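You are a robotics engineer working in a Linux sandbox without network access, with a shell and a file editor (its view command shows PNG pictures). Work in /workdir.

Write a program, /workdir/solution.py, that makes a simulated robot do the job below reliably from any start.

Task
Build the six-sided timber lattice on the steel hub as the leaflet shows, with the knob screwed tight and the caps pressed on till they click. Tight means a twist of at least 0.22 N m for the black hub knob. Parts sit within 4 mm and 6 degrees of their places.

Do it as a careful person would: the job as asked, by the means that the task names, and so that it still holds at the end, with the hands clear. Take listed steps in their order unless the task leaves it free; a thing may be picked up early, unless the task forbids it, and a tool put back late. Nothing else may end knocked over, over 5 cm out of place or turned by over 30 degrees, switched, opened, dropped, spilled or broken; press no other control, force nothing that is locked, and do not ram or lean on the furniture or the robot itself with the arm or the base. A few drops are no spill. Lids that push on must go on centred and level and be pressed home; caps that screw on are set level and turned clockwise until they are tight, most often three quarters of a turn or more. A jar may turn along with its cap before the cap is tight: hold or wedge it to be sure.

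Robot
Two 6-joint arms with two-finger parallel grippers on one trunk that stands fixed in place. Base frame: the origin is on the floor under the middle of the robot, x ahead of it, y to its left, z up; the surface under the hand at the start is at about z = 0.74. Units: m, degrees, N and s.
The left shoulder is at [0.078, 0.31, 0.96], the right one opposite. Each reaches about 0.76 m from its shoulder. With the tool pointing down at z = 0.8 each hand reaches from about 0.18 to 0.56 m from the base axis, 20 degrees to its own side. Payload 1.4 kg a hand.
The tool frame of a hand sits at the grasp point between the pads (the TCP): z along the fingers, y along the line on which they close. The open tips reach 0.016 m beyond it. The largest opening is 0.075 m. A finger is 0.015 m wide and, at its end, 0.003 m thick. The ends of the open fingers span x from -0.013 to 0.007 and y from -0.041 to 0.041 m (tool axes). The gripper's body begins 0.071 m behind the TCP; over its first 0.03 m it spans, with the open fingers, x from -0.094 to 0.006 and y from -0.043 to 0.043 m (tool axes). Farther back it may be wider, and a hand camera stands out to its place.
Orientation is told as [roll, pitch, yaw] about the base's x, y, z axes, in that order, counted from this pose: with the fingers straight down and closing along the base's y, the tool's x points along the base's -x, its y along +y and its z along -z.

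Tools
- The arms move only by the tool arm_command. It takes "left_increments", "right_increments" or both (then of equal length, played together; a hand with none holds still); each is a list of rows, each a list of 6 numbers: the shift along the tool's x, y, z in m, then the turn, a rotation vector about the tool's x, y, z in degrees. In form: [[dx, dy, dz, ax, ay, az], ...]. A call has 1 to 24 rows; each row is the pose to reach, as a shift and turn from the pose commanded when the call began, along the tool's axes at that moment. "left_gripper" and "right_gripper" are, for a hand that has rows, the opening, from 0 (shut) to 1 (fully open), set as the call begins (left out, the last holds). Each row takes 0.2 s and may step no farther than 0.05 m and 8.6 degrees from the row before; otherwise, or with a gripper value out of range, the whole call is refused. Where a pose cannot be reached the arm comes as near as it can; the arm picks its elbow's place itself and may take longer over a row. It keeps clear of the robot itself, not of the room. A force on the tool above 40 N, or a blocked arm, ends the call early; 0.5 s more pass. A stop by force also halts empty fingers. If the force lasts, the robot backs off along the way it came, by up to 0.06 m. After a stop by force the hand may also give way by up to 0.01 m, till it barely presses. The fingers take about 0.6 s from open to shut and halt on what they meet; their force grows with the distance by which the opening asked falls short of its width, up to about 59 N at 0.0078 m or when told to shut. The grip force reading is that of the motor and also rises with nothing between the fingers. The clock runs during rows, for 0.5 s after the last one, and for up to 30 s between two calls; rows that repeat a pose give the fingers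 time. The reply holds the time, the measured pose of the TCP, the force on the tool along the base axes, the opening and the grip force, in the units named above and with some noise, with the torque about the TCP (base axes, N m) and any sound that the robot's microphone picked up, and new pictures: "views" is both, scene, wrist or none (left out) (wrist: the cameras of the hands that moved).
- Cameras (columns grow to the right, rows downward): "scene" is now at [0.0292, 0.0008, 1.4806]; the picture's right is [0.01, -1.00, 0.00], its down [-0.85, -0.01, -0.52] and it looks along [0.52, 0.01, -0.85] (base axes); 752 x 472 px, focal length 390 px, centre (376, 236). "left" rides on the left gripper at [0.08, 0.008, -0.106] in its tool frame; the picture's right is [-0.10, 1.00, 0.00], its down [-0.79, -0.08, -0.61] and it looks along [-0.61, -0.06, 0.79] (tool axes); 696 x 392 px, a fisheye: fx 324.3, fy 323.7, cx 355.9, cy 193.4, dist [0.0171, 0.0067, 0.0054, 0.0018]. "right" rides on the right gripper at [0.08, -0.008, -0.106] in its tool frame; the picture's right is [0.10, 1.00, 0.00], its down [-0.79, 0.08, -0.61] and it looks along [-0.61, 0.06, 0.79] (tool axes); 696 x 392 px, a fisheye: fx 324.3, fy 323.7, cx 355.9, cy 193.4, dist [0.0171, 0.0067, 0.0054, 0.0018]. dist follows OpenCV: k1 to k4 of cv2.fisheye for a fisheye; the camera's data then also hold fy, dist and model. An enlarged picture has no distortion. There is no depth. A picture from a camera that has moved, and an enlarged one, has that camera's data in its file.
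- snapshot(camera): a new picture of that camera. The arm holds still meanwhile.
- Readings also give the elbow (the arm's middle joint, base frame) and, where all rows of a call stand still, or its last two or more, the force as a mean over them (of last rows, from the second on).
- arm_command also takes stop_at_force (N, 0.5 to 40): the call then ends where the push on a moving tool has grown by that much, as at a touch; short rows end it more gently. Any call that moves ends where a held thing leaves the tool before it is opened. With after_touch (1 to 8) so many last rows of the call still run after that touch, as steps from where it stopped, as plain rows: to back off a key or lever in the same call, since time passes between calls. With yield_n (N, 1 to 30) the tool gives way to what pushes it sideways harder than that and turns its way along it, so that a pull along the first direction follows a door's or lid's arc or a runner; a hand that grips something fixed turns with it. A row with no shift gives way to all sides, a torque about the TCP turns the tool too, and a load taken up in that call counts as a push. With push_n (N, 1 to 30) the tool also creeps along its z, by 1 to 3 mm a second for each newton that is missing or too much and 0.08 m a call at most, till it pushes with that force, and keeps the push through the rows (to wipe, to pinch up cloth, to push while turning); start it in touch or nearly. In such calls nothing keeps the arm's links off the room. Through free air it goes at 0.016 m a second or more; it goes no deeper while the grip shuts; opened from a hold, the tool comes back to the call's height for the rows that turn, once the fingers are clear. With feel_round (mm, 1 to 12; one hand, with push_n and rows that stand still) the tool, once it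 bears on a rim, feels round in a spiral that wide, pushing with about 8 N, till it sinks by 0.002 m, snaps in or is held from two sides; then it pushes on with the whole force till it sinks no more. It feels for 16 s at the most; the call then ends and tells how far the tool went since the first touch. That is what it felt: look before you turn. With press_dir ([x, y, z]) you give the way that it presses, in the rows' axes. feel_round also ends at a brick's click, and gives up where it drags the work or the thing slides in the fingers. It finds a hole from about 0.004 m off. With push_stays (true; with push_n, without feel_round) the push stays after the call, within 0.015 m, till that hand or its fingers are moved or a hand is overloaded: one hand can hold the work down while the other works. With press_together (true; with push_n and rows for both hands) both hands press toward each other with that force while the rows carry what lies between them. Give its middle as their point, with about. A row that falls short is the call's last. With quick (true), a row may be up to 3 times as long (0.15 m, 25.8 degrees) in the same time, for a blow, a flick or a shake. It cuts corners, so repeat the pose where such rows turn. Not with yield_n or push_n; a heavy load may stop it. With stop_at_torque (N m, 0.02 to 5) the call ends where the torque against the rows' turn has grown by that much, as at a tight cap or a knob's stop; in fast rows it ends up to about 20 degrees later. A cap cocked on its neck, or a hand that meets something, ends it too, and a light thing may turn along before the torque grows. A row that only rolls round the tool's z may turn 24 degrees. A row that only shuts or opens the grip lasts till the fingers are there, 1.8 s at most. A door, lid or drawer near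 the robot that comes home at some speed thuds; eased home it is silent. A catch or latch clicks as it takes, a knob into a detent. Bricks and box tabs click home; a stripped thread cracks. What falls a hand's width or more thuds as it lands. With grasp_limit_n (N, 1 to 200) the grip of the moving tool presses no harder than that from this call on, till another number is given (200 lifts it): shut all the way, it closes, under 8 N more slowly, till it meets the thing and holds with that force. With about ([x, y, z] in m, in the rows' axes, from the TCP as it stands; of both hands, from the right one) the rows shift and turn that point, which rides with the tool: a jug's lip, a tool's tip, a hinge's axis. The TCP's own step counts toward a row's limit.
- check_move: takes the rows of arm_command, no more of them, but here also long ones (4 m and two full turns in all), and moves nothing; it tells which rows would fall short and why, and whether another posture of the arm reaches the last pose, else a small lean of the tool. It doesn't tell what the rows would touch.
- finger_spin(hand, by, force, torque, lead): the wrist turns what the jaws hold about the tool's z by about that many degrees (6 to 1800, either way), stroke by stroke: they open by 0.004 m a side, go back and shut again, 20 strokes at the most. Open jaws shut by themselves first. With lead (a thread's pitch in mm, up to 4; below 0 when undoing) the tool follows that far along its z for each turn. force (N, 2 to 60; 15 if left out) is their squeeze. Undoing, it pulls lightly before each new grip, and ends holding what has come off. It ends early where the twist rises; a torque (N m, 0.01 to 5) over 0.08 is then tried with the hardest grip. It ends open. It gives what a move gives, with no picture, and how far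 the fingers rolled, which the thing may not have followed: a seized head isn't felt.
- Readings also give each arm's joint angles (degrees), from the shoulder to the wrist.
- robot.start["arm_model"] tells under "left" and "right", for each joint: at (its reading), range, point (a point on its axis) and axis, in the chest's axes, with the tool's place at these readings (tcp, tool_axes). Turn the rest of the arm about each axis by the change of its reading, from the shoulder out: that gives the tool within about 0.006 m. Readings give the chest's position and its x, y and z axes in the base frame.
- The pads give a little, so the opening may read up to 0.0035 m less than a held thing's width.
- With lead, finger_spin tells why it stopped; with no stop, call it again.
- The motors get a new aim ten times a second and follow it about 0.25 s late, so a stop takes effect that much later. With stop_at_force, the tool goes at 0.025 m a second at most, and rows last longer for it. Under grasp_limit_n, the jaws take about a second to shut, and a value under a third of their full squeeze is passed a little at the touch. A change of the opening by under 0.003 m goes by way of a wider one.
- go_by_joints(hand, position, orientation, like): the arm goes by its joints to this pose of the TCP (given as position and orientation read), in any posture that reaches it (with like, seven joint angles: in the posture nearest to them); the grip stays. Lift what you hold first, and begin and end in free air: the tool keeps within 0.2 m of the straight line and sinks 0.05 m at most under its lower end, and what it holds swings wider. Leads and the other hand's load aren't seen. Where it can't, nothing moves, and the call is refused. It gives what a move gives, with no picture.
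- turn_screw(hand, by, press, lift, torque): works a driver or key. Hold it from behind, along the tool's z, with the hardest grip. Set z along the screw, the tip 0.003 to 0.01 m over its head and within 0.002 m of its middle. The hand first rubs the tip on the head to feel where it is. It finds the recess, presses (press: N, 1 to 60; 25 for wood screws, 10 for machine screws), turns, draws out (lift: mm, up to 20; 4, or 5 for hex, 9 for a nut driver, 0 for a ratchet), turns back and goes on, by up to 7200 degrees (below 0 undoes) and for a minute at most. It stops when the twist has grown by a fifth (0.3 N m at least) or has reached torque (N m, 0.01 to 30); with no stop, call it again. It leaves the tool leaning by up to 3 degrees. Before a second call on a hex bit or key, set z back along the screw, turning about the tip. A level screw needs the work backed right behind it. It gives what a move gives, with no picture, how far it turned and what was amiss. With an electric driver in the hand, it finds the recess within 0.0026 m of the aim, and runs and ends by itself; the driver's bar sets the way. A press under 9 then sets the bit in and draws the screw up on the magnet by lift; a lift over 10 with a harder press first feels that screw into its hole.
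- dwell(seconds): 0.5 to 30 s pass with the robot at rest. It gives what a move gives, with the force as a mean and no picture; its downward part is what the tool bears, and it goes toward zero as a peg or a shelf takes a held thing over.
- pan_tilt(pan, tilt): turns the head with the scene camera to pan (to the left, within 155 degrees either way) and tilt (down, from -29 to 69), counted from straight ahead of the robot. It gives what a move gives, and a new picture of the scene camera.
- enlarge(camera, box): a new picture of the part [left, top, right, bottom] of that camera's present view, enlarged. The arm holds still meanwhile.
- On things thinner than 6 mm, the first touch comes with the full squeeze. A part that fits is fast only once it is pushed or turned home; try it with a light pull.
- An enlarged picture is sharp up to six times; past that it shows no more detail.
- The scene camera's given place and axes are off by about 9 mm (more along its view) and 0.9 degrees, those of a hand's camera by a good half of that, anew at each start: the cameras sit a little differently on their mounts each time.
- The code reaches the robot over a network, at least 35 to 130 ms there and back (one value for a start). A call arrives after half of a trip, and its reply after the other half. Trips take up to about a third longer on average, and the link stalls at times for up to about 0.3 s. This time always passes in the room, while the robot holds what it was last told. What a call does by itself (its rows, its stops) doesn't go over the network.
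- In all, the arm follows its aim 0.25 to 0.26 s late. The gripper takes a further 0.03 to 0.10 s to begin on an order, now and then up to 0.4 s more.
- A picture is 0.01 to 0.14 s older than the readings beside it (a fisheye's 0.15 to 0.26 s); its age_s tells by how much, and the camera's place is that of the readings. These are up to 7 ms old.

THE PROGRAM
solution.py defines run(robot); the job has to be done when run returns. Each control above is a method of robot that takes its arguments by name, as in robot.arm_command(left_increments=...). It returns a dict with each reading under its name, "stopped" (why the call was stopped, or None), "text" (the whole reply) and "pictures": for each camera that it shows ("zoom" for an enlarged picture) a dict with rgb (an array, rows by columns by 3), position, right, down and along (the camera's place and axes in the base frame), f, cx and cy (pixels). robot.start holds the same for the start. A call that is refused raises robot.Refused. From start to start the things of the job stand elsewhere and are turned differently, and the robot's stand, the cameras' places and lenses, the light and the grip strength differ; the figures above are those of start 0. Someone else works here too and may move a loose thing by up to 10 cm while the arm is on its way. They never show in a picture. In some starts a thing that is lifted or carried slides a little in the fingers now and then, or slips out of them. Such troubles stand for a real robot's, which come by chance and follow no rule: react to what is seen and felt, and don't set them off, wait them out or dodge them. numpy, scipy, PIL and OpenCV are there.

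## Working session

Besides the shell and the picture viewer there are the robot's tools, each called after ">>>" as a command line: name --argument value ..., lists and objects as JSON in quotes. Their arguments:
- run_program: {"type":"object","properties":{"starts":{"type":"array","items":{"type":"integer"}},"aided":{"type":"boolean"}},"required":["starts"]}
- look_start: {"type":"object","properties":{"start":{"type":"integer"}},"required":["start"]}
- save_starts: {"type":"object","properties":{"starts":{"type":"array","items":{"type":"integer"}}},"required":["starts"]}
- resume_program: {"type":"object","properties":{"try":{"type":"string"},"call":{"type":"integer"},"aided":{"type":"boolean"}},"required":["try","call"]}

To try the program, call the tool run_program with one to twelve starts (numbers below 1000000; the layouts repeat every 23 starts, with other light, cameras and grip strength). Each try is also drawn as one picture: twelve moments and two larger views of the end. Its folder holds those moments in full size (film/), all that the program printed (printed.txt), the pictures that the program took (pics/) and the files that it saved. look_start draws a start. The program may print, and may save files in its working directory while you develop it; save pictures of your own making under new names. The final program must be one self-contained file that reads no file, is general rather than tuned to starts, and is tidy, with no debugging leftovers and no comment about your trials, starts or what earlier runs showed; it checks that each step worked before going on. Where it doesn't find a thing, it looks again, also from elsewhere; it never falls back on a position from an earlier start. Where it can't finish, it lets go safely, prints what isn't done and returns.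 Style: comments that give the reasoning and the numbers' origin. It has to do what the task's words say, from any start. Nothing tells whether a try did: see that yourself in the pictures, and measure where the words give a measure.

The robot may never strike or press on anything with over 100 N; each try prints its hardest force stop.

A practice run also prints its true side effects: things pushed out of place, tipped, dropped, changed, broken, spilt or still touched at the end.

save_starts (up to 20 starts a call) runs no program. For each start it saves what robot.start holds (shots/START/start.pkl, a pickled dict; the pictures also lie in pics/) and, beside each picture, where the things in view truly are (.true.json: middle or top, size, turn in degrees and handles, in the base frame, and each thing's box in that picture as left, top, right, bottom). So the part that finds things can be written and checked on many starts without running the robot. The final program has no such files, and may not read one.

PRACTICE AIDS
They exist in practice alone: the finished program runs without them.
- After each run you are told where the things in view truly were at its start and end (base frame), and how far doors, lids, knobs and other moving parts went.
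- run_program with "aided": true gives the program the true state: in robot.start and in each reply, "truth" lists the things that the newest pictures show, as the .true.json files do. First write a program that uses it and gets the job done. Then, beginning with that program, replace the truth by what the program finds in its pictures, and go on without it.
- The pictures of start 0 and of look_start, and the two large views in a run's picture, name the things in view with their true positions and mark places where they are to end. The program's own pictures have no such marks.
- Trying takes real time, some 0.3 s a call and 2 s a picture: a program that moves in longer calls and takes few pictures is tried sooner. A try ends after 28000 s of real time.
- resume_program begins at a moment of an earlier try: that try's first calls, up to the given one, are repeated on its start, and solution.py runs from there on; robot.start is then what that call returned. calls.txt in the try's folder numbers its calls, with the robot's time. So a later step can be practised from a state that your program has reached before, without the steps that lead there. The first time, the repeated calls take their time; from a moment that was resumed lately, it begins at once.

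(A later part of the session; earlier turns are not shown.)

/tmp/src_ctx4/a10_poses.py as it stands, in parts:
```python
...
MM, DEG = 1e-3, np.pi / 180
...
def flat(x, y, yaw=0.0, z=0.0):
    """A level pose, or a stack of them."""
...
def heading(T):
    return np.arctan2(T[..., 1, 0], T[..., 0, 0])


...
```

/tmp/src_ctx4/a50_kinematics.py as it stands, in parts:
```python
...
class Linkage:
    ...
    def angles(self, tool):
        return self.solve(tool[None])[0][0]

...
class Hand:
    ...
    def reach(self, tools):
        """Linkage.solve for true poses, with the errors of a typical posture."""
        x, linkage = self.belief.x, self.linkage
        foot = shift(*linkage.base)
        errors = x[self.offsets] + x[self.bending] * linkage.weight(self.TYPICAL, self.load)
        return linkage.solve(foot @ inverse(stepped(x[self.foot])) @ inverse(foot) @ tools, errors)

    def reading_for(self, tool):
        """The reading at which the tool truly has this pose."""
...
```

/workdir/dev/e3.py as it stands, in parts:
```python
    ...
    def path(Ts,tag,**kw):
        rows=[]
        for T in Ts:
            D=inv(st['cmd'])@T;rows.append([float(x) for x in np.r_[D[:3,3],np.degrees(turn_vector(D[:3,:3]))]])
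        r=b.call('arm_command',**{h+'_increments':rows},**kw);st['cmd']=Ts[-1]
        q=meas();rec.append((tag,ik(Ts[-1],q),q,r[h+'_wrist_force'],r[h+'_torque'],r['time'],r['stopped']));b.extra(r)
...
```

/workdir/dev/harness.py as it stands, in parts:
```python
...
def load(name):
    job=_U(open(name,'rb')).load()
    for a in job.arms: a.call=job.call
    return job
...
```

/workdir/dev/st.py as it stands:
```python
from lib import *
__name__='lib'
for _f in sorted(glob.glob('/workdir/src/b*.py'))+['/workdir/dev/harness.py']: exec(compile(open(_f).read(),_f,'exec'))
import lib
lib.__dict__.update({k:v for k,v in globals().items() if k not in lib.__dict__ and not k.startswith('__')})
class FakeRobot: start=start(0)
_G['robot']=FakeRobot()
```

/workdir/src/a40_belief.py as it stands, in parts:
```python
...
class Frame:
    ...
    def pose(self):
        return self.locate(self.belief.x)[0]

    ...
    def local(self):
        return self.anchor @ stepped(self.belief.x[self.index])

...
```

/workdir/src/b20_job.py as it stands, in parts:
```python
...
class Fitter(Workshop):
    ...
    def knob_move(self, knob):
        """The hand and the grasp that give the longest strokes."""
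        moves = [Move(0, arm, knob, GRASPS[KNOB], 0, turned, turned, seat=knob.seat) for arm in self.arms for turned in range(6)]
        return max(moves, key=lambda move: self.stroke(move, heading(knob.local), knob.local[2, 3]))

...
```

>>> run_program --starts '[0,1,2,3,4,5,6,7,8,9,10,11]'

```text
start 0: the program ran to its end; ended at 417 s after 179 calls; force stops 0; side effects: none; picture: runs/022_start0/film.png
truly, at the start (base frame, m): steel hub middle [0.461, -0.095, 0.76], turned -84.0 degrees; dark spoke middle [0.339, 0.239, 0.77], turned -99.0 degrees; dark spoke middle [0.431, 0.28, 0.77], turned -78.0 degrees; dark spoke middle [0.593, 0.428, 0.77], turned 87.0 degrees; dark spoke middle [0.518, 0.06, 0.77], turned 179.0 degrees; dark spoke middle [0.819, 0.215, 0.77], turned -145.0 degrees; dark spoke middle [0.457, 0.43, 0.77], turned -129.0 degrees; pale lath middle [0.427, -0.362, 0.745], turned -74.0 degrees; pale lath middle [0.672, -0.326, 0.745], turned -44.0 degrees; pale lath middle [0.371, -0.559, 0.745], turned 112.0 degrees; pale lath middle [0.575, -0.443, 0.745], turned -168.0 degrees; pale lath middle [0.412, -0.202, 0.745], turned -174.0 degrees; pale lath middle [0.619, -0.131, 0.745], turned 39.0 degrees; orange pin cap middle [0.362, 0.443, 0.748], turned -111.0 degrees; orange pin cap middle [0.366, 0.363, 0.748], turned -169.0 degrees; orange pin cap middle [0.722, 0.274, 0.748], turned -153.0 degrees
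truly, at the end (base frame, m): steel hub middle [0.421, 0.024, 0.76], turned -40.0 degrees; dark spoke middle [0.334, -0.009, 0.77], turned -159.0 degrees; dark spoke middle [0.508, 0.057, 0.77], turned 20.0 degrees; dark spoke middle [0.492, -0.035, 0.77], turned -40.0 degrees; dark spoke middle [0.436, 0.116, 0.77], turned 81.0 degrees; dark spoke middle [0.819, 0.215, 0.77], turned -145.0 degrees; dark spoke middle [0.349, 0.083, 0.77], turned 141.0 degrees; pale lath middle [0.427, -0.362, 0.745], turned -74.0 degrees; pale lath middle [0.672, -0.326, 0.745], turned -44.0 degrees; pale lath middle [0.371, -0.559, 0.745], turned 112.0 degrees; pale lath middle [0.575, -0.443, 0.745], turned -168.0 degrees; pale lath middle [0.412, -0.202, 0.745], turned -174.0 degrees; pale lath middle [0.619, -0.131, 0.745], turned 39.0 degrees; orange pin cap middle [0.362, 0.443, 0.748], turned -111.0 degrees; orange pin cap middle [0.366, 0.363, 0.748], turned -169.0 degrees; orange pin cap middle [0.722, 0.274, 0.748], turned -153.0 degrees
Setback: no part for step 2 can be taken.
Setback: no part for step 2 can be taken.
Setback: no part for step 2 can be taken.
Setback: no part for step 2 can be taken.
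Setback: no part for step 2 can be taken.
Setback: no part for step 2 can be taken.
Setback: no part for step 2 can be taken.
Setback: no part for step 2 can be taken.
calls 179 t 416.3 cpu 63 MB 269 seated 5 skews [ 0.1  0.6  0.3 -0.2  0.1] ["the knob isn't tight", "a spoke of step 2 isn't mounted", "a knob of step 3 isn't mounted"]

start 1: the program ran to its end; ended at 1948 s after 829 calls; force stops 0; side effects: none; picture: runs/022_start1/film.png
truly, at the start (base frame, m): steel hub middle [0.37, 0.112, 0.76], turned 160.0 degrees; dark spoke middle [0.385, 0.256, 0.77], turned -11.0 degrees; dark spoke middle [0.325, 0.432, 0.77], turned 86.0 degrees; dark spoke middle [0.708, 0.408, 0.77], turned 179.0 degrees; dark spoke middle [0.405, 0.368, 0.77], turned -117.0 degrees; dark spoke middle [0.547, 0.32, 0.77], turned 17.0 degrees; dark spoke middle [0.595, 0.507, 0.77], turned 70.0 degrees; pale lath middle [0.552, 0.0, 0.745], turned 176.0 degrees; pale lath middle [0.275, -0.127, 0.745], turned -97.0 degrees; pale lath middle [0.359, -0.079, 0.745], turned -96.0 degrees; pale lath middle [0.421, -0.167, 0.745], turned -93.0 degrees; pale lath middle [0.562, -0.165, 0.745], turned -138.0 degrees; pale lath middle [0.58, -0.325, 0.745], turned 172.0 degrees; orange pin cap middle [0.277, 0.594, 0.748], turned -1.0 degrees; orange pin cap middle [0.23, 0.353, 0.748], turned 93.0 degrees; orange pin cap middle [0.33, 0.583, 0.748], turned 102.0 degrees
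truly, at the end (base frame, m): steel hub middle [0.371, -0.023, 0.761], turned 160.0 degrees; dark spoke middle [0.3, -0.083, 0.77], turned -139.0 degrees; dark spoke middle [0.442, 0.038, 0.77], turned 41.0 degrees; dark spoke middle [0.354, 0.068, 0.77], turned 102.0 degrees; dark spoke middle [0.283, 0.009, 0.77], turned 161.0 degrees; dark spoke middle [0.387, -0.114, 0.77], turned -80.0 degrees; dark spoke middle [0.459, -0.054, 0.77], turned -19.0 degrees; pale lath middle [0.412, 0.096, 0.774], turned 161.0 degrees; pale lath middle [0.452, -0.118, 0.774], turned -140.0 degrees; pale lath middle [0.329, -0.141, 0.785], turned 160.0 degrees; pale lath middle [0.247, -0.046, 0.773], turned -79.0 degrees; pale lath middle [0.289, 0.072, 0.785], turned -139.0 degrees; pale lath middle [0.494, 0.001, 0.784], turned -79.0 degrees; orange pin cap middle [0.397, -0.165, 0.799], turned -110.0 degrees; orange pin cap middle [0.508, -0.071, 0.799], turned -20.0 degrees; orange pin cap middle [0.48, 0.073, 0.799], turned 37.0 degrees
Setback: the fingers have missed a knob.
Setback: a lath doesn't go onto its pin.
Setback: the fingers don't get down beside a cap.
Setback: a cap doesn't sit on its pin.
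calls 829 t 1947.6 cpu 303 MB 269 seated 19 skews [1.5 1.4 1.0 0.7 0.3 0.8] []

start 2: the program ran to its end; ended at 2099 s after 892 calls; force stops 0; side effects: none; picture: runs/022_start2/film.png
truly, at the start (base frame, m): steel hub middle [0.511, 0.044, 0.76], turned -1.0 degrees; dark spoke middle [0.365, 0.483, 0.77], turned 39.0 degrees; dark spoke middle [0.255, 0.065, 0.77], turned 66.0 degrees; dark spoke middle [0.519, 0.47, 0.77], turned 56.0 degrees; dark spoke middle [0.753, 0.257, 0.77], turned 106.0 degrees; dark spoke middle [0.41, 0.289, 0.77], turned -47.0 degrees; dark spoke middle [0.288, 0.258, 0.77], turned 77.0 degrees; pale lath middle [0.269, -0.312, 0.745], turned -98.0 degrees; pale lath middle [0.363, -0.162, 0.745], turned 116.0 degrees; pale lath middle [0.509, -0.178, 0.745], turned -99.0 degrees; pale lath middle [0.236, -0.112, 0.745], turned -90.0 degrees; pale lath middle [0.563, -0.395, 0.745], turned 30.0 degrees; pale lath middle [0.426, -0.358, 0.745], turned -103.0 degrees; orange pin cap middle [0.23, 0.225, 0.748], turned -50.0 degrees; orange pin cap middle [0.23, 0.164, 0.748], turned -88.0 degrees; orange pin cap middle [0.55, 0.264, 0.748], turned 103.0 degrees
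truly, at the end (base frame, m): steel hub middle [0.403, -0.148, 0.761], turned 30.0 degrees; dark spoke middle [0.484, -0.193, 0.77], turned -28.0 degrees; dark spoke middle [0.322, -0.102, 0.77], turned 151.0 degrees; dark spoke middle [0.483, -0.1, 0.77], turned 32.0 degrees; dark spoke middle [0.402, -0.054, 0.77], turned 91.0 degrees; dark spoke middle [0.404, -0.24, 0.77], turned -89.0 degrees; dark spoke middle [0.323, -0.195, 0.77], turned -149.0 degrees; pale lath middle [0.463, -0.038, 0.785], turned 151.0 degrees; pale lath middle [0.467, -0.255, 0.785], turned -149.0 degrees; pale lath middle [0.277, -0.15, 0.785], turned -89.0 degrees; pale lath middle [0.342, -0.257, 0.773], turned -29.0 degrees; pale lath middle [0.338, -0.04, 0.774], turned 31.0 degrees; pale lath middle [0.528, -0.145, 0.774], turned -89.0 degrees; orange pin cap middle [0.527, -0.072, 0.799], turned -51.0 degrees; orange pin cap middle [0.25, 0.001, 0.749], turned -123.0 degrees; orange pin cap middle [0.4, -0.002, 0.799], turned 148.0 degrees
Setback: the fingers have missed a knob.
Setback: the fingers don't get down beside a cap.
Setback: the left arm was stopped: stopped in row 1 (left hand): the arm was blocked (arm near the robot's body); the commanded pose is now the measured one.
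Setback: the left arm was stopped: stopped in row 1 (left hand): the arm was blocked (arm near the robot's body); the commanded pose is now the measured one.
Setback: a cap doesn't sit on its pin.
Setback: a cap doesn't sit on its pin.
Setback: the lattice isn't where it was.
Setback: the right arm was stopped: stopped in row 12 (right hand): the held thing left the tool; the commanded pose is now the measured one.
Setback: no part for step 6 can be taken.
Setback: a cap isn't where it was.
Setback: the cap isn't seen in the fingers.
Setback: a cap isn't where it was.
Setback: a cap isn't where it was.
calls 892 t 2098.9 cpu 356 MB 334 seated 17 skews [1.6 1.3 1.4 1.4 1.8 1.5] ["a cap of step 6 isn't mounted", "a cap of step 6 isn't mounted"]

start 3: the program ran to its end; ended at 881 s after 331 calls; force stops 0; side effects: none; picture: runs/022_start3/film.png
truly, at the start (base frame, m): steel hub middle [0.433, 0.226, 0.76], turned -9.0 degrees; dark spoke middle [0.25, 0.382, 0.77], turned -78.0 degrees; dark spoke middle [0.326, 0.486, 0.77], turned 82.0 degrees; dark spoke middle [0.258, 0.133, 0.77], turned 98.0 degrees; dark spoke middle [0.476, 0.38, 0.77], turned 96.0 degrees; dark spoke middle [0.572, 0.146, 0.77], turned -107.0 degrees; dark spoke middle [0.538, 0.609, 0.77], turned -133.0 degrees; pale lath middle [0.424, -0.022, 0.745], turned 98.0 degrees; pale lath middle [0.328, -0.183, 0.745], turned 90.0 degrees; pale lath middle [0.399, -0.223, 0.745], turned -92.0 degrees; pale lath middle [0.301, -0.009, 0.745], turned 155.0 degrees; pale lath middle [0.545, -0.041, 0.745], turned 149.0 degrees; pale lath middle [0.523, -0.183, 0.745], turned -7.0 degrees; orange pin cap middle [0.334, 0.305, 0.748], turned 164.0 degrees; orange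 pin cap middle [0.562, 0.449, 0.748], turned -63.0 degrees; orange pin cap middle [0.481, 0.487, 0.748], turned 28.0 degrees
truly, at the end (base frame, m): steel hub middle [0.411, 0.113, 0.76], turned -39.0 degrees; dark spoke middle [0.324, 0.078, 0.77], turned -158.0 degrees; dark spoke middle [0.482, 0.053, 0.77], turned -41.0 degrees; dark spoke middle [0.424, 0.205, 0.77], turned 83.0 degrees; dark spoke middle [0.498, 0.145, 0.77], turned 19.0 degrees; dark spoke middle [0.395, 0.021, 0.77], turned -101.0 degrees; dark spoke middle [0.337, 0.17, 0.77], turned 143.0 degrees; pale lath middle [0.238, -0.159, 0.745], turned 92.0 degrees; pale lath middle [0.328, -0.183, 0.745], turned 90.0 degrees; pale lath middle [0.399, -0.223, 0.745], turned -92.0 degrees; pale lath middle [0.234, 0.578, 0.745], turned -99.0 degrees; pale lath middle [0.608, 0.366, 0.745], turned -156.0 degrees; pale lath middle [0.523, -0.183, 0.745], turned -7.0 degrees; orange pin cap middle [0.334, 0.305, 0.748], turned 164.0 degrees; orange pin cap middle [0.562, 0.449, 0.748], turned -63.0 degrees; orange pin cap middle [0.481, 0.487, 0.748], turned 28.0 degrees
Setback: a knob isn't where it was.
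Setback: a knob isn't where it was.
Setback: a knob isn't where it was.
Setback: no part for step 3 can be taken.
Setback: no part for step 3 can be taken.
Setback: no part for step 3 can be taken.
Setback: no part for step 3 can be taken.
Setback: no part for step 3 can be taken.
calls 331 t 880.7 cpu 142 MB 268 seated 6 skews [-1.8 -1.8  1.0  1.4  0.9 -1.6] ["the knob isn't tight", "a knob of step 3 isn't mounted", "a lath of step 4 isn't mounted"]

start 4: the program ran to its end; ended at 1207 s after 473 calls; force stops 0; side effects: none; picture: runs/022_start4/film.png
truly, at the start (base frame, m): steel hub middle [0.511, 0.047, 0.76], turned -18.0 degrees; dark spoke middle [0.476, 0.547, 0.77], turned -65.0 degrees; dark spoke middle [0.559, 0.208, 0.77], turned -136.0 degrees; dark spoke middle [0.411, 0.393, 0.77], turned -26.0 degrees; dark spoke middle [0.444, 0.308, 0.77], turned -179.0 degrees; dark spoke middle [0.67, -0.035, 0.77], turned -89.0 degrees; dark spoke middle [0.726, 0.369, 0.77], turned -150.0 degrees; pale lath middle [0.368, -0.025, 0.745], turned 96.0 degrees; pale lath middle [0.459, -0.316, 0.745], turned -74.0 degrees; pale lath middle [0.444, -0.119, 0.745], turned -82.0 degrees; pale lath middle [0.546, -0.476, 0.745], turned -105.0 degrees; pale lath middle [0.563, -0.284, 0.745], turned -91.0 degrees; pale lath middle [0.675, -0.26, 0.745], turned -123.0 degrees; orange pin cap middle [0.557, 0.346, 0.748], turned 35.0 degrees; orange pin cap middle [0.526, 0.397, 0.748], turned -38.0 degrees; orange pin cap middle [0.583, 0.431, 0.748], turned 119.0 degrees
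truly, at the end (base frame, m): steel hub middle [0.421, 0.067, 0.76], turned -50.0 degrees; dark spoke middle [0.389, -0.02, 0.77], turned -110.0 degrees; dark spoke middle [0.36, 0.138, 0.77], turned 131.0 degrees; dark spoke middle [0.479, -0.005, 0.77], turned -52.0 degrees; dark spoke middle [0.33, 0.05, 0.77], turned -169.0 degrees; dark spoke middle [0.454, 0.154, 0.77], turned 68.0 degrees; dark spoke middle [0.513, 0.082, 0.77], turned 8.0 degrees; pale lath middle [0.34, -0.299, 0.745], turned -70.0 degrees; pale lath middle [0.459, -0.316, 0.745], turned -74.0 degrees; pale lath middle [0.417, -0.184, 0.745], turned -180.0 degrees; pale lath middle [0.546, -0.476, 0.745], turned -105.0 degrees; pale lath middle [0.563, -0.284, 0.745], turned -91.0 degrees; pale lath middle [0.675, -0.26, 0.745], turned -123.0 degrees; orange pin cap middle [0.557, 0.346, 0.748], turned 35.0 degrees; orange pin cap middle [0.526, 0.397, 0.748], turned -38.0 degrees; orange pin cap middle [0.583, 0.431, 0.748], turned 119.0 degrees
Setback: the fingers have missed a knob.
Setback: a knob isn't where it was.
Setback: the fingers have missed a knob.
Setback: the fingers don't get down beside a knob.
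Setback: the fingers have missed a knob.
Setback: a knob isn't where it was.
Setback: the fingers have missed a knob.
Setback: a knob isn't where it was.
calls 473 t 1207.2 cpu 174 MB 280 seated 7 skews [-0.4 -0.3 -0.1  0.4 -0.5 -0.4] ["the knob isn't tight", 'a knob seems to be over 4 mm off its place', "a lath of step 4 isn't mounted"]

start 5: the program ran to its end; ended at 1091 s after 430 calls; force stops 1, the hardest at 41 N; side effects: none; picture: runs/022_start5/film.png
truly, at the start (base frame, m): steel hub middle [0.267, 0.1, 0.76], turned -39.0 degrees; dark spoke middle [0.288, 0.416, 0.77], turned -83.0 degrees; dark spoke middle [0.474, 0.548, 0.77], turned 124.0 degrees; dark spoke middle [0.352, 0.712, 0.77], turned -4.0 degrees; dark spoke middle [0.275, 0.275, 0.77], turned -162.0 degrees; dark spoke middle [0.535, 0.72, 0.77], turned 147.0 degrees; dark spoke middle [0.429, 0.229, 0.77], turned -147.0 degrees; pale lath middle [0.389, -0.286, 0.745], turned 8.0 degrees; pale lath middle [0.386, 0.061, 0.745], turned -91.0 degrees; pale lath middle [0.442, -0.218, 0.745], turned 0.0 degrees; pale lath middle [0.43, -0.005, 0.745], turned -90.0 degrees; pale lath middle [0.531, 0.246, 0.745], turned 90.0 degrees; pale lath middle [0.563, -0.097, 0.745], turned -153.0 degrees; orange pin cap middle [0.312, 0.558, 0.748], turned -138.0 degrees; orange pin cap middle [0.242, 0.556, 0.748], turned 146.0 degrees; orange pin cap middle [0.356, 0.519, 0.748], turned 24.0 degrees
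truly, at the end (base frame, m): steel hub middle [0.359, 0.082, 0.76], turned -29.0 degrees; dark spoke middle [0.359, 0.175, 0.77], turned 89.0 degrees; dark spoke middle [0.361, -0.011, 0.77], turned -89.0 degrees; dark spoke middle [0.44, 0.036, 0.77], turned -30.0 degrees; dark spoke middle [0.28, 0.034, 0.77], turned -148.0 degrees; dark spoke middle [0.44, 0.129, 0.77], turned 29.0 degrees; dark spoke middle [0.278, 0.128, 0.77], turned 150.0 degrees; pale lath middle [0.389, -0.286, 0.745], turned 8.0 degrees; pale lath middle [0.392, 0.432, 0.745], turned 65.0 degrees; pale lath middle [0.442, -0.218, 0.745], turned 0.0 degrees; pale lath middle [0.302, 0.622, 0.745], turned 8.0 degrees; pale lath middle [0.54, 0.368, 0.745], turned -150.0 degrees; pale lath middle [0.563, -0.097, 0.745], turned -153.0 degrees; orange pin cap middle [0.312, 0.558, 0.748], turned -138.0 degrees; orange pin cap middle [0.242, 0.556, 0.748], turned 146.0 degrees; orange pin cap middle [0.356, 0.519, 0.748], turned 24.0 degrees
Setback: the fingers have missed a knob.
Setback: the fingers don't get down beside a knob.
Setback: the left arm was stopped: stopped in row 15 (left hand): the held thing left the tool; the commanded pose is now the measured one.
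Setback: the fingers have missed a knob.
Setback: the fingers don't get down beside a knob.
Setback: the fingers have missed a knob.
Setback: a knob isn't where it was.
Setback: the left arm was stopped: stopped in row 7 (left hand): the force on the tool passed its limit at 41 N (the readings are from after the stop); the commanded pose is now the measured one.
calls 430 t 1090.7 cpu 153 MB 278 seated 7 skews [-1.0 -0.6 -0.0  0.0  0.0 -0.6] ["the knob isn't tight", 'a knob seems to be over 4 mm off its place', "a lath of step 4 isn't mounted"]

start 6: the program ran to its end; ended at 1083 s after 451 calls; force stops 0; side effects: none; picture: runs/022_start6/film.png
truly, at the start (base frame, m): steel hub middle [0.415, 0.12, 0.76], turned -90.0 degrees; dark spoke middle [0.308, 0.382, 0.77], turned 115.0 degrees; dark spoke middle [0.28, 0.118, 0.77], turned -2.0 degrees; dark spoke middle [0.629, 0.513, 0.77], turned 143.0 degrees; dark spoke middle [0.353, 0.553, 0.77], turned 129.0 degrees; dark spoke middle [0.559, 0.186, 0.77], turned -21.0 degrees; dark spoke middle [0.656, 0.413, 0.77], turned -10.0 degrees; pale lath middle [0.235, -0.151, 0.745], turned -87.0 degrees; pale lath middle [0.384, -0.175, 0.745], turned -168.0 degrees; pale lath middle [0.375, -0.383, 0.745], turned -89.0 degrees; pale lath middle [0.438, -0.071, 0.745], turned -1.0 degrees; pale lath middle [0.673, -0.221, 0.745], turned 74.0 degrees; pale lath middle [0.579, -0.19, 0.745], turned -77.0 degrees; orange pin cap middle [0.235, 0.247, 0.748], turned -142.0 degrees; orange pin cap middle [0.514, 0.393, 0.748], turned 94.0 degrees; orange pin cap middle [0.544, 0.661, 0.748], turned -58.0 degrees
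truly, at the end (base frame, m): steel hub middle [0.397, 0.075, 0.76], turned -100.0 degrees; dark spoke middle [0.324, 0.133, 0.77], turned 142.0 degrees; dark spoke middle [0.382, -0.017, 0.77], turned -98.0 degrees; dark spoke middle [0.414, 0.166, 0.77], turned 78.0 degrees; dark spoke middle [0.31, 0.042, 0.77], turned -158.0 degrees; dark spoke middle [0.484, 0.105, 0.77], turned 18.0 degrees; dark spoke middle [0.467, 0.014, 0.77], turned -42.0 degrees; pale lath middle [0.235, -0.151, 0.745], turned -87.0 degrees; pale lath middle [0.384, -0.175, 0.745], turned -168.0 degrees; pale lath middle [0.375, -0.383, 0.745], turned -89.0 degrees; pale lath middle [0.441, 0.445, 0.745], turned 22.0 degrees; pale lath middle [0.673, -0.221, 0.745], turned 74.0 degrees; pale lath middle [0.579, -0.19, 0.745], turned -77.0 degrees; orange pin cap middle [0.235, 0.247, 0.748], turned -142.0 degrees; orange pin cap middle [0.514, 0.393, 0.748], turned 94.0 degrees; orange pin cap middle [0.544, 0.661, 0.748], turned -58.0 degrees
Setback: the fingers have missed a knob.
Setback: a knob isn't where it was.
Setback: the fingers have missed a knob.
Setback: the fingers don't get down beside a knob.
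Setback: the fingers have missed a knob.
Setback: the fingers don't get down beside a knob.
Setback: the fingers have missed a knob.
Setback: a knob isn't where it was.
calls 451 t 1083.4 cpu 153 MB 278 seated 7 skews [-0.7 -0.5 -0.1  0.7 -0.1 -0.5] ["the knob isn't tight", 'a knob seems to be over 4 mm off its place', "a lath of step 4 isn't mounted"]

start 7: the program ran to its end; ended at 953 s after 409 calls; force stops 2, the hardest at 40 N; side effects: none; picture: runs/022_start7/film.png
truly, at the start (base frame, m): steel hub middle [0.455, 0.138, 0.76], turned 96.0 degrees; dark spoke middle [0.326, 0.309, 0.77], turned -127.0 degrees; dark spoke middle [0.301, 0.564, 0.77], turned -64.0 degrees; dark spoke middle [0.303, 0.157, 0.77], turned -59.0 degrees; dark spoke middle [0.435, 0.567, 0.77], turned 48.0 degrees; dark spoke middle [0.656, 0.511, 0.77], turned 67.0 degrees; dark spoke middle [0.53, 0.311, 0.77], turned -102.0 degrees; pale lath middle [0.357, -0.083, 0.745], turned 102.0 degrees; pale lath middle [0.443, -0.309, 0.745], turned -12.0 degrees; pale lath middle [0.471, -0.153, 0.745], turned 84.0 degrees; pale lath middle [0.703, -0.143, 0.745], turned -175.0 degrees; pale lath middle [0.56, -0.174, 0.745], turned -89.0 degrees; pale lath middle [0.535, 0.039, 0.745], turned -173.0 degrees; orange pin cap middle [0.408, 0.659, 0.748], turned 117.0 degrees; orange pin cap middle [0.409, 0.368, 0.748], turned -40.0 degrees; orange pin cap middle [0.566, 0.556, 0.748], turned 7.0 degrees
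truly, at the end (base frame, m): steel hub middle [0.381, 0.115, 0.76], turned 79.0 degrees; dark spoke middle [0.31, 0.175, 0.77], turned 140.0 degrees; dark spoke middle [0.293, 0.084, 0.77], turned -160.0 degrees; dark spoke middle [0.469, 0.145, 0.77], turned 20.0 degrees; dark spoke middle [0.362, 0.023, 0.77], turned -102.0 degrees; dark spoke middle [0.451, 0.053, 0.77], turned -42.0 degrees; dark spoke middle [0.398, 0.206, 0.77], turned 80.0 degrees; pale lath middle [0.343, -0.107, 0.754], turned 169.0 degrees; pale lath middle [0.443, -0.309, 0.745], turned -12.0 degrees; pale lath middle [0.471, -0.153, 0.745], turned 84.0 degrees; pale lath middle [0.703, -0.143, 0.745], turned -175.0 degrees; pale lath middle [0.56, -0.174, 0.745], turned -89.0 degrees; pale lath middle [0.303, -0.171, 0.745], turned 89.0 degrees; orange pin cap middle [0.408, 0.659, 0.748], turned 117.0 degrees; orange pin cap middle [0.409, 0.368, 0.748], turned -40.0 degrees; orange pin cap middle [0.566, 0.556, 0.748], turned 7.0 degrees
Setback: the left arm was stopped: stopped in row 11 (left hand): the force on the tool passed its limit at 40 N (the readings are from after the stop); the commanded pose is now the measured one.
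Setback: a spoke isn't where it was.
Setback: the fingers don't get down beside a spoke.
Setback: the fingers have missed a knob.
Setback: the right hand has no clear way.
Setback: the right hand has no clear way.
Setback: the right hand has no clear way.
Setback: the right hand has no clear way.
Setback: the right hand has no clear way.
Setback: the right hand has no clear way.
Setback: a knob isn't where it was.
calls 409 t 953.0 cpu 155 MB 268 seated 7 skews [ 0.3  0.4  0.7  0.4 -0.9 -0.1] ["the knob isn't tight", 'a knob seems to be over 4 mm off its place', "a lath of step 4 isn't mounted"]

start 8: the program ran to its end; ended at 1060 s after 439 calls; force stops 1, the hardest at 40 N; side effects: none; picture: runs/022_start8/film.png
truly, at the start (base frame, m): steel hub middle [0.453, 0.02, 0.76], turned -126.0 degrees; dark spoke middle [0.317, 0.045, 0.77], turned 75.0 degrees; dark spoke middle [0.578, 0.343, 0.77], turned 17.0 degrees; dark spoke middle [0.427, 0.213, 0.77], turned -97.0 degrees; dark spoke middle [0.366, 0.286, 0.77], turned 84.0 degrees; dark spoke middle [0.551, 0.12, 0.77], turned 0.0 degrees; dark spoke middle [0.567, 0.241, 0.77], turned 17.0 degrees; pale lath middle [0.501, -0.395, 0.745], turned -22.0 degrees; pale lath middle [0.304, -0.386, 0.745], turned -93.0 degrees; pale lath middle [0.35, -0.202, 0.745], turned -136.0 degrees; pale lath middle [0.486, -0.189, 0.745], turned -84.0 degrees; pale lath middle [0.582, -0.207, 0.745], turned 63.0 degrees; pale lath middle [0.717, -0.426, 0.745], turned 117.0 degrees; orange pin cap middle [0.441, 0.361, 0.748], turned -35.0 degrees; orange pin cap middle [0.293, 0.351, 0.748], turned -131.0 degrees; orange pin cap middle [0.34, 0.447, 0.748], turned -104.0 degrees
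truly, at the end (base frame, m): steel hub middle [0.382, 0.093, 0.76], turned -151.0 degrees; dark spoke middle [0.301, 0.14, 0.77], turned 150.0 degrees; dark spoke middle [0.461, 0.044, 0.77], turned -32.0 degrees; dark spoke middle [0.463, 0.138, 0.77], turned 29.0 degrees; dark spoke middle [0.383, 0.186, 0.77], turned 90.0 degrees; dark spoke middle [0.379, 0.0, 0.77], turned -92.0 degrees; dark spoke middle [0.3, 0.049, 0.77], turned -152.0 degrees; pale lath middle [0.427, -0.455, 0.745], turned -19.0 degrees; pale lath middle [0.304, -0.386, 0.745], turned -93.0 degrees; pale lath middle [0.35, -0.202, 0.745], turned -136.0 degrees; pale lath middle [0.486, -0.189, 0.745], turned -84.0 degrees; pale lath middle [0.582, -0.207, 0.745], turned 63.0 degrees; pale lath middle [0.717, -0.426, 0.745], turned 117.0 degrees; orange pin cap middle [0.441, 0.361, 0.748], turned -35.0 degrees; orange pin cap middle [0.293, 0.351, 0.748], turned -131.0 degrees; orange pin cap middle [0.34, 0.447, 0.748], turned -104.0 degrees
Setback: the fingers have missed a knob.
Setback: a knob isn't where it was.
Setback: the fingers have missed a knob.
Setback: the fingers don't get down beside a knob.
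Setback: the fingers have missed a knob.
Setback: the left arm was stopped: stopped in row 5 (left hand): the force on the tool passed its limit at 40 N (the readings are from after the stop); the commanded pose is now the measured one.
Setback: the fingers have missed a knob.
Setback: a knob isn't where it was.
calls 439 t 1060.4 cpu 140 MB 261 seated 7 skews [-0.4 -0.2  0.2 -0.6 -0.9 -0.9] ["the knob isn't tight", 'a knob seems to be over 4 mm off its place', "a lath of step 4 isn't mounted"]

start 9: the program ran to its end; ended at 1817 s after 771 calls; force stops 0; side effects: none; picture: runs/022_start9/film.png
truly, at the start (base frame, m): steel hub middle [0.446, -0.272, 0.76], turned -99.0 degrees; dark spoke middle [0.285, 0.202, 0.77], turned 101.0 degrees; dark spoke middle [0.517, -0.13, 0.77], turned -165.0 degrees; dark spoke middle [0.428, 0.114, 0.77], turned 99.0 degrees; dark spoke middle [0.519, 0.271, 0.77], turned -127.0 degrees; dark spoke middle [0.756, 0.307, 0.77], turned -62.0 degrees; dark spoke middle [0.574, -0.001, 0.77], turned 36.0 degrees; pale lath middle [0.548, -0.459, 0.745], turned -85.0 degrees; pale lath middle [0.628, -0.419, 0.745], turned 91.0 degrees; pale lath middle [0.328, -0.156, 0.745], turned -104.0 degrees; pale lath middle [0.482, -0.488, 0.745], turned -91.0 degrees; pale lath middle [0.381, -0.438, 0.745], turned 108.0 degrees; pale lath middle [0.625, -0.214, 0.745], turned -96.0 degrees; orange pin cap middle [0.529, 0.08, 0.748], turned -94.0 degrees; orange pin cap middle [0.324, 0.0, 0.748], turned 150.0 degrees; orange pin cap middle [0.435, 0.241, 0.748], turned -1.0 degrees
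truly, at the end (base frame, m): steel hub middle [0.375, -0.06, 0.761], turned -82.0 degrees; dark spoke middle [0.462, -0.093, 0.77], turned -20.0 degrees; dark spoke middle [0.303, -0.119, 0.77], turned -141.0 degrees; dark spoke middle [0.288, -0.027, 0.77], turned 160.0 degrees; dark spoke middle [0.36, 0.032, 0.77], turned 100.0 degrees; dark spoke middle [0.39, -0.152, 0.77], turned -80.0 degrees; dark spoke middle [0.447, -0.001, 0.77], turned 40.0 degrees; pale lath middle [0.419, 0.058, 0.774], turned -21.0 degrees; pale lath middle [0.499, -0.039, 0.785], turned -80.0 degrees; pale lath middle [0.455, -0.157, 0.774], turned -140.0 degrees; pale lath middle [0.252, -0.081, 0.774], turned 99.0 degrees; pale lath middle [0.331, -0.178, 0.785], turned 159.0 degrees; pale lath middle [0.295, 0.037, 0.785], turned -141.0 degrees; orange pin cap middle [0.487, 0.032, 0.799], turned -86.0 degrees; orange pin cap middle [0.511, -0.111, 0.799], turned 128.0 degrees; orange pin cap middle [0.351, 0.083, 0.799], turned -36.0 degrees
Setback: a knob isn't where it was.
Setback: a knob isn't where it was.
Setback: the right hand has no clear way.
Setback: the right hand has no clear way.
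Setback: the lath isn't seen in the fingers.
calls 771 t 1817.0 cpu 285 MB 275 seated 19 skews [1.8 1.6 1.3 1.1 1.7 1.8] []

start 10: the program ran to its end; ended at 1986 s after 835 calls; force stops 1, the hardest at 49 N; side effects: none; picture: runs/022_start10/film.png
truly, at the start (base frame, m): steel hub middle [0.517, 0.082, 0.76], turned 87.0 degrees; dark spoke middle [0.291, 0.262, 0.77], turned -85.0 degrees; dark spoke middle [0.372, 0.303, 0.77], turned 103.0 degrees; dark spoke middle [0.504, 0.494, 0.77], turned -27.0 degrees; dark spoke middle [0.719, 0.432, 0.77], turned 91.0 degrees; dark spoke middle [0.497, 0.301, 0.77], turned 29.0 degrees; dark spoke middle [0.637, 0.248, 0.77], turned 83.0 degrees; pale lath middle [0.389, -0.047, 0.745], turned 71.0 degrees; pale lath middle [0.315, -0.256, 0.745], turned 98.0 degrees; pale lath middle [0.579, -0.125, 0.745], turned -64.0 degrees; pale lath middle [0.309, 0.016, 0.745], turned 88.0 degrees; pale lath middle [0.47, -0.289, 0.745], turned -144.0 degrees; pale lath middle [0.67, -0.327, 0.745], turned 117.0 degrees; orange pin cap middle [0.371, 0.155, 0.748], turned -110.0 degrees; orange pin cap middle [0.456, 0.181, 0.748], turned -157.0 degrees; orange pin cap middle [0.345, 0.458, 0.748], turned 111.0 degrees
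truly, at the end (base frame, m): steel hub middle [0.384, 0.453, 0.761], turned 58.0 degrees; dark spoke middle [0.336, 0.373, 0.77], turned -120.0 degrees; dark spoke middle [0.339, 0.534, 0.77], turned 120.0 degrees; dark spoke middle [0.432, 0.533, 0.77], turned 60.0 degrees; dark spoke middle [0.477, 0.452, 0.77], turned 0.0 degrees; dark spoke middle [0.429, 0.372, 0.77], turned -61.0 degrees; dark spoke middle [0.291, 0.455, 0.77], turned 180.0 degrees; pale lath middle [0.494, 0.514, 0.773], turned 119.0 degrees; pale lath middle [0.275, 0.518, 0.774], turned 59.0 degrees; pale lath middle [0.274, 0.392, 0.785], turned -61.0 degrees; pale lath middle [0.382, 0.327, 0.774], turned 0.0 degrees; pale lath middle [0.492, 0.389, 0.785], turned -121.0 degrees; pale lath middle [0.385, 0.579, 0.785], turned 179.0 degrees; orange pin cap middle [0.33, 0.475, 0.748], turned 44.0 degrees; orange pin cap middle [0.313, 0.579, 0.799], turned -144.0 degrees; orange pin cap middle [0.31, 0.328, 0.799], turned 19.0 degrees
Setback: the left arm was stopped: stopped in row 1 (left hand): the held thing left the tool; the commanded pose is now the measured one.
Setback: the fingers don't get down beside a knob.
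Setback: the fingers have missed a knob.
Setback: the fingers don't get down beside a lath.
Setback: the lath isn't seen in the fingers.
Setback: the fingers don't get down beside a cap.
Setback: a cap isn't where it was.
Setback: a lath isn't where it was.
Setback: the lattice isn't seen.
Setback: the left arm was stopped: stopped in row 3 (left hand): the force on the tool passed its limit at 49 N (the readings are from after the stop); the commanded pose is now the measured one.
Setback: the lattice isn't seen.
Setback: the lattice isn't seen.
Setback: the lattice isn't seen.
calls 835 t 1981.4 cpu 309 MB 336 seated 15 skews [1.6 1.8 1.9 1.9 1.7 1.8] ["a lath of step 4 isn't mounted", "a cap of step 6 isn't mounted", "a cap of step 6 isn't mounted"]

start 11: the program ran to its end; ended at 1147 s after 460 calls; force stops 0; side effects: none; picture: runs/022_start11/film.png
truly, at the start (base frame, m): steel hub middle [0.561, -0.091, 0.76], turned -166.0 degrees; dark spoke middle [0.233, 0.186, 0.77], turned 106.0 degrees; dark spoke middle [0.432, 0.219, 0.77], turned -92.0 degrees; dark spoke middle [0.366, 0.356, 0.77], turned -95.0 degrees; dark spoke middle [0.299, 0.478, 0.77], turned -70.0 degrees; dark spoke middle [0.508, 0.12, 0.77], turned -107.0 degrees; dark spoke middle [0.544, 0.324, 0.77], turned 35.0 degrees; pale lath middle [0.304, -0.334, 0.745], turned 124.0 degrees; pale lath middle [0.36, -0.123, 0.745], turned -6.0 degrees; pale lath middle [0.324, 0.016, 0.745], turned 170.0 degrees; pale lath middle [0.638, -0.332, 0.745], turned 79.0 degrees; pale lath middle [0.51, -0.318, 0.745], turned -90.0 degrees; pale lath middle [0.581, -0.294, 0.745], turned -90.0 degrees; orange pin cap middle [0.429, 0.462, 0.748], turned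 -122.0 degrees; orange pin cap middle [0.534, 0.408, 0.748], turned 116.0 degrees; orange pin cap middle [0.305, 0.345, 0.748], turned -28.0 degrees
truly, at the end (base frame, m): steel hub middle [0.365, 0.098, 0.76], turned -147.0 degrees; dark spoke middle [0.286, 0.05, 0.77], turned -149.0 degrees; dark spoke middle [0.369, 0.006, 0.77], turned -88.0 degrees; dark spoke middle [0.362, 0.192, 0.77], turned 91.0 degrees; dark spoke middle [0.283, 0.142, 0.77], turned 151.0 degrees; dark spoke middle [0.444, 0.148, 0.77], turned 31.0 degrees; dark spoke middle [0.447, 0.055, 0.77], turned -28.0 degrees; pale lath middle [0.304, -0.334, 0.745], turned 124.0 degrees; pale lath middle [0.36, -0.123, 0.745], turned -6.0 degrees; pale lath middle [0.481, 0.43, 0.745], turned -104.0 degrees; pale lath middle [0.638, -0.332, 0.745], turned 79.0 degrees; pale lath middle [0.51, -0.318, 0.745], turned -90.0 degrees; pale lath middle [0.581, -0.294, 0.745], turned -90.0 degrees; orange pin cap middle [0.429, 0.462, 0.748], turned -122.0 degrees; orange pin cap middle [0.534, 0.408, 0.748], turned 116.0 degrees; orange pin cap middle [0.305, 0.345, 0.748], turned -28.0 degrees
Setback: the left arm was stopped: stopped in row 1 (left hand): the held thing left the tool; the commanded pose is now the measured one.
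Setback: the left arm was stopped: stopped in row 16 (left hand): the held thing left the tool; the commanded pose is now the measured one.
Setback: the fingers have missed a knob.
Setback: a knob isn't where it was.
Setback: the fingers have missed a knob.
Setback: the fingers don't get down beside a knob.
Setback: the fingers have missed a knob.
Setback: the fingers don't get down beside a knob.
Setback: the fingers have missed a knob.
Setback: the fingers don't get down beside a knob.
calls 460 t 1146.5 cpu 164 MB 272 seated 7 skews [-1.2 -1.1 -0.5 -0.5 -0.5 -0.9] ["the knob isn't tight", 'a knob seems to be over 4 mm off its place', "a lath of step 4 isn't mounted"]
```

```bash
awk 'NR%8==0' /tmp/load.txt | tr '\n' ';'; cd /workdir; for s in 4 8; do echo; echo == $s; awk '/MOVE  knob/{p=1} p' runs/022_start$s/log.txt | grep -v "press\|END" | head -26 | cut -c1-190; done
```

```text
23:37 3.21 2244;23:45 1.18 2333;23:53 1.85 2196;00:01 0.96 2268;00:09 0.72 1613;00:17 0.41 1076;00:25 0.38 1087;00:33 0.37 1083;00:41 0.47 892;00:49 0.27 364;
== 4
[222] MOVE  knob 7 right to [373.7 289.1] from [ 585.0 -134.9  740.0] lean 0 tilt 46 at [-5.5 -9.5 23.8] w 41 cost 6.3 t 565.9
[224]   see s95 s88 s98 s63 s87 s80 k72 l84 c88 c76 | arm [0.8 0.1 0.9] hub [-0.3  0.2] 1.0s
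[225]   see s99 s94 s88 s78 k89 l71 l92 c90 | arm [-0.2  0.0 -0.2] hub [-0.0  0.2] 1.4s
[230]   see K88 s98 c88 c87 c90 c86 c92 c77 | arm [-0.6  0.3 -0.2] hub [ 0.0 -0.1] held [-0.1  0.3  0.2 -0.0 -0.0 -0.0] 0.6s
[234] MOVE  knob 7 left seat 0 from [373.4 288.8 740.0] lean 0 tilt 0 at [-3.0  0.0 24.0] w 41 cost 0.4 t 601.4
[238]   see s93 s85 h87 s92 s81 s95 s87 k72 c66 c65 | arm [-0.5  0.3 -0.5] hub [-0.1 -0.1] 1.3s
[239]   see s89 s93 h77 s87 s83 s100 s92 k83 c77 l77 | arm [0.6 0.3 0.4] hub [ 0.0 -0.0] 1.4s
[243]   see K81 h73 s97 s88 s90 s86 s87 s82 l92 c81 l82 | arm [-0.3 -1.1 -0.3] hub [0.1 0.0] held [-0.3 -0.2 -0.3 -0.3 -0.0 -0.4] 1.4s
[245]   see K84 h86 s61 s83 s86 s88 s72 s100 l90 c80 l86 | arm [ 0.8 -0.4  0.1] hub [-0.0 -0.1] held [-0.0 -0.0 -0.1 -0.1  0.0 -0.1] 1.6s
[248]   lined off [ 0.1  0.1 16.4 -0.0  0.1 -0.3] F [-4.2  3.1 -0.5] op 37.5
[251]   see K81 h83 s77 s60 s76 s94 s100 s90 l83 c84 l85 | arm [-1.0  0.1 -0.5] hub [ 0.2 -0.0] held [-0.0 -0.0  0.1 -0.0 -0.0  0.0] 1.6s
[251]   slid off [ 0.5  0.1  7.5 -0.2 -0.3 -0.1] F [ 6.3 -5.2  0.0] op 37.5
[253]   knob z 35.0 stroke 100 twist 0.00 [1 8] F [ 0.5 -0.4 10.0] hub [430.4  60.9   9.8]
[257]   see k72 h76 s90 s76 s77 s76 s84 s67 c85 l90 | arm [-0.8 -0.7  0.1] hub [0.4 0.5] 1.4s
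[257]   after off [   0.3    0.2    8.0   -1.0   -1.1 -100.0] F [-0.6  1.0  0.5] op 51.5
[257] MOVE  knob 7 left seat 0 from [431.2  61.2 775.5] lean 1 tilt 1 at [ 3.0 -0.0 24.0] w 41 cost 0.0 t 662.9
[259]   see k67 h87 s86 s80 s88 s84 s93 s73 c85 l85 | arm [1.2 1.2 0.2] hub [-0.4 -0.6] 1.2s
[260]   see k78 h89 s82 s80 s87 s92 s95 s99 c84 l83 | arm [-0.1 -0.1 -0.4] hub [-0.1 -0.0] 1.3s
[266]   knob z 35.1 stroke 180 twist 0.00 [-9  7  7] F [ 2.8 -3.2 11.8] hub [430.4  60.8   9.8]
[269]   > arm_command left hand out of reach, approached as far as the arm can: row 3 (row 3: joint 6 at its end (1 is at the shoulder); short by 0.001 m and 6.0 degrees)
[270]   > arm_command left hand out of reach, approached as far as the arm can: row 1 (row 1: joint 6 at its end (1 is at the shoulder); short by 0.002 m and 7.0 degrees)
[270]   see k77 s78 s77 s67 s87 s86 s99 c92 l82 l80 | arm [-1.0  0.2 -0.4] hub [ 0.2 -0.0] 1.5s
[273]   > arm_command left hand out of reach, approached as far as the arm can: row 3 (row 3: joint 6 at its end (1 is at the shoulder); short by 0.001 m and 3.0 degrees)
[274]   > arm_command left hand out of reach, approached as far as the arm can: row 2 (row 2: joint 6 at its end (1 is at the shoulder); short by 0.002 m and 5.0 degrees)
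[277]   > arm_command left hand out of reach, approached as far as the arm can: row 3 (row 3: joint 6 at its end (1 is at the shoulder); short by 0.001 m and 3.0 degrees)
[278]   > arm_command left hand out of reach, approached as far as the arm can: row 2 (row 2: joint 6 at its end (1 is at the shoulder); short by 0.002 m and 5.0 degrees)

== 8
[203] MOVE  knob 7 right seat 0 from [ 337.3 -525.2  740.0] lean 0 tilt 0 at [-1.5  2.6 24.0] w 41 cost 1.3 t 471.6
[204]   see k70 l91 l75 l96 l90 | arm [-0.2 -1.7 -1.2] hub [0.0 0.0] 0.8s
[205]   see k78 l86 l81 l91 l96 | arm [-0.2 -0.4 -0.5] hub [0.0 0.0] 0.8s
[210]   see K70 h72 s85 s86 s59 s90 s88 s84 c85 c76 c83 | arm [-0.8 -1.0  0.0] hub [0.3 0.3] held [-0.1  0.0 -0.1 -0.3  0.2  0.2] 1.7s
[212]   see K69 s83 s73 s78 s94 s88 c93 c81 c82 c86 | arm [-0.2  0.2  0.0] hub [ 0.0 -0.1] held [-0.0 -0.0 -0.0  0.1  0.0  0.1] 1.6s
[215]   lined off [-0.4  0.3 17.1  0.1 -0.1  0.1] F [-6.2 -7.3 -1.0] op 37.3
[218]   see K76 s86 s80 s71 s94 s88 c84 c86 c84 c85 | arm [ 1.1 -0.9 -0.6] hub [0.0 0.1] held [ 0.0  0.0  0.0  0.0 -0.0  0.1] 1.4s
[218]   slid off [ 0.1 -0.2  6.8 -0.3 -0.1 -0.1] F [5.9 7.4 0.7] op 37.3
[220]   knob z 34.3 stroke 30 twist 0.00 [-12   6] F [ 4.7  4.5 10.8] hub [370.3 100.5  30.0]
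[224]   see k73 h71 s89 s74 s83 s95 s84 c88 c78 | arm [-0.5 -0.1 -0.0] hub [0.2 0.3] 1.3s
[224]   after off [ -0.1   0.5   7.8  -0.6   0.2 -29.1] F [ 0.2 -0.7  0.5] op 51.4
[224] MOVE  knob 7 left seat 0 from [370.8 100.4 775.3] lean 1 tilt 1 at [ 1.5  2.6 24.0] w 41 cost 0.0 t 521.9
[228]   see k70 h88 s78 s75 s81 s87 s96 s84 c83 c86 | arm [ 0.5  0.7 -0.2] hub [-0.3 -0.6] 1.4s
[229]   see k78 h90 s73 s77 s84 s84 c78 c82 | arm [ 0.1  0.3 -0.1] hub [ 0.0 -0.2] 0.9s
[234]   knob z 34.7 stroke 200 twist 0.00 [-1  9  3] F [-0.1  0.0  8.7] hub [370.2 100.1  29.8]
[237]   > arm_command left hand out of reach, approached as far as the arm can: row 4 (row 4: joint 6 at its end (1 is at the shoulder); short by 0.001 m and 6.0 degrees)
[238]   > arm_command left hand out of reach, approached as far as the arm can: row 1 (row 1: joint 6 at its end (1 is at the shoulder); short by 0.004 m and 8.0 degrees)
[238]   see k79 h67 s81 s74 s74 s91 s78 c92 l86 l87 | arm [-0.6 -0.2 -0.2] hub [-0.1  0.0] 1.3s
[240]   > arm_command left hand out of reach, approached as far as the arm can: row 24 (row 24: joint 6 at its end (1 is at the shoulder); short by 0.001 m and 3.0 degrees)
[241]   > arm_command left hand out of reach, approached as far as the arm can: row 2 (row 2: joint 6 at its end (1 is at the shoulder); short by 0.002 m and 5.0 degrees)
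[245]   > arm_command left hand out of reach, approached as far as the arm can: row 2 (row 2: joint 6 at its end (1 is at the shoulder); short by 0.002 m and 5.0 degrees)
[248]   > arm_command left hand out of reach, approached as far as the arm can: row 1 (row 1: joint 6 at its end (1 is at the shoulder); short by 0.001 m and 6.0 degrees)
[249]   > arm_command left hand out of reach, approached as far as the arm can: row 1 (row 1: joint 6 at its end (1 is at the shoulder); short by 0.001 m and 6.0 degrees)
[250]   > arm_command left hand out of reach, approached as far as the arm can: row 1 (row 1: joint 6 at its end (1 is at the shoulder); short by 0.002 m and 7.0 degrees)
[250]   knob z 33.8 stroke 185 twist 0.00 [3 6 4] F [ 0.3  1.3 -0.2] hub [370.0 100.1  29.8]
[251]   > arm_command left hand out of reach, approached as far as the arm can: row 1 (row 1: joint 6 at its end (1 is at the shoulder); short by 0.006 m and 3.0 degrees)
```

```bash
cd /workdir/dev; cat > t9.py <<'E'
from st import *
job=load('../runs/022_start4/state_257.pkl');k=job.parts[7];m=job.knob_move(k);a=m.arm
print(a.name,a.linkage.low/DEG,a.linkage.high/DEG,job.belief.x[a.offsets]/DEG)
for ang in range(0,201,40):
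    T=job.hub.pose@flat(0,0,heading(k.local)-ang*DEG,k.local[2,3])@m.grasp
    print(ang,a.reach(T[None])[0][0]/DEG,a.reach(T[None])[1]/DEG,a.linkage.angles(a.reading_for(T))/DEG)
E=pickle.load(open('../runs/022_start4/err.pkl','rb')) if os.path.exists('../runs/022_start4/err.pkl') else None
E
python3 t9.py; ls ../runs/022_start4/pics | grep -n "26[0-9]\|27[0-9]" | head; sed -n '262,272p' ../runs/022_start4/calls.txt; cat ../runs/022_start4/pics/$(ls ../runs/022_start4/pics | grep json | tail -1) | head -c 600
```

```text
left [-148.0  -88.0    2.0  -88.0    2.0 -118.0] [173.0 118.0 175.0  88.0 178.0 118.0] [ 0.4  0.5  0.0 -3.4  1.6 -4.7]
0 [27.0 51.2 73.0 59.0 88.1 62.2] [29.0] [27.2 51.2 73.1 59.1 88.0 62.3]
40 [29.7 55.6 64.6 62.9 88.0 24.8] [25.1] [29.8 55.5 64.9 63.0 88.0 24.9]
80 [ 33.0  55.8  64.2  63.2  88.0 -11.8] [24.8] [ 33.1  55.7  64.5  63.2  88.0 -11.8]
120 [ 35.8  51.7  71.9  59.5  87.9 -49.1] [28.5] [ 35.9  51.6  72.1  59.7  88.0 -49.1]
160 [ 36.8  45.7  83.1  54.4  87.9 -88.0] [30.0] [ 36.9  45.7  83.0  54.6  88.0 -88.1]
200 [  35.3   40.6   92.4   50.3   88.0 -129.5] [-11.5] [  35.4   40.7   92.2   50.5   88.0 -129.6]
163:262_left.json
164:262_left.png
165:264_scene.json
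166:264_scene.png
167:265_zoom.json
168:265_zoom.png
169:267_right.json
170:267_right.png
171:268_right.json
172:268_right.png
262 683.5 s arm_command
263 685.0 s arm_command
264 686.9 s arm_command
265 692.6 s arm_command
266 693.7 s arm_command
267 695.0 s arm_command
268 696.4 s arm_command
269 698.0 s arm_command
270 698.9 s arm_command
271 706.1 s arm_command
272 711.6 s arm_command
{"position": [0.4796, 0.0699, 0.9667], "right": [-0.6812, 0.7296, -0.0602], "down": [0.5223, 0.5419, 0.6584], "along": [0.513, 0.4171, -0.7503], "f": 324.3, "cx": 355.9, "cy": 193.4, "fy": 323.7, "dist": [0.0171, 0.0067, 0.0054, 0.0018], "model": "fisheye", "age_s": 0.238}
```

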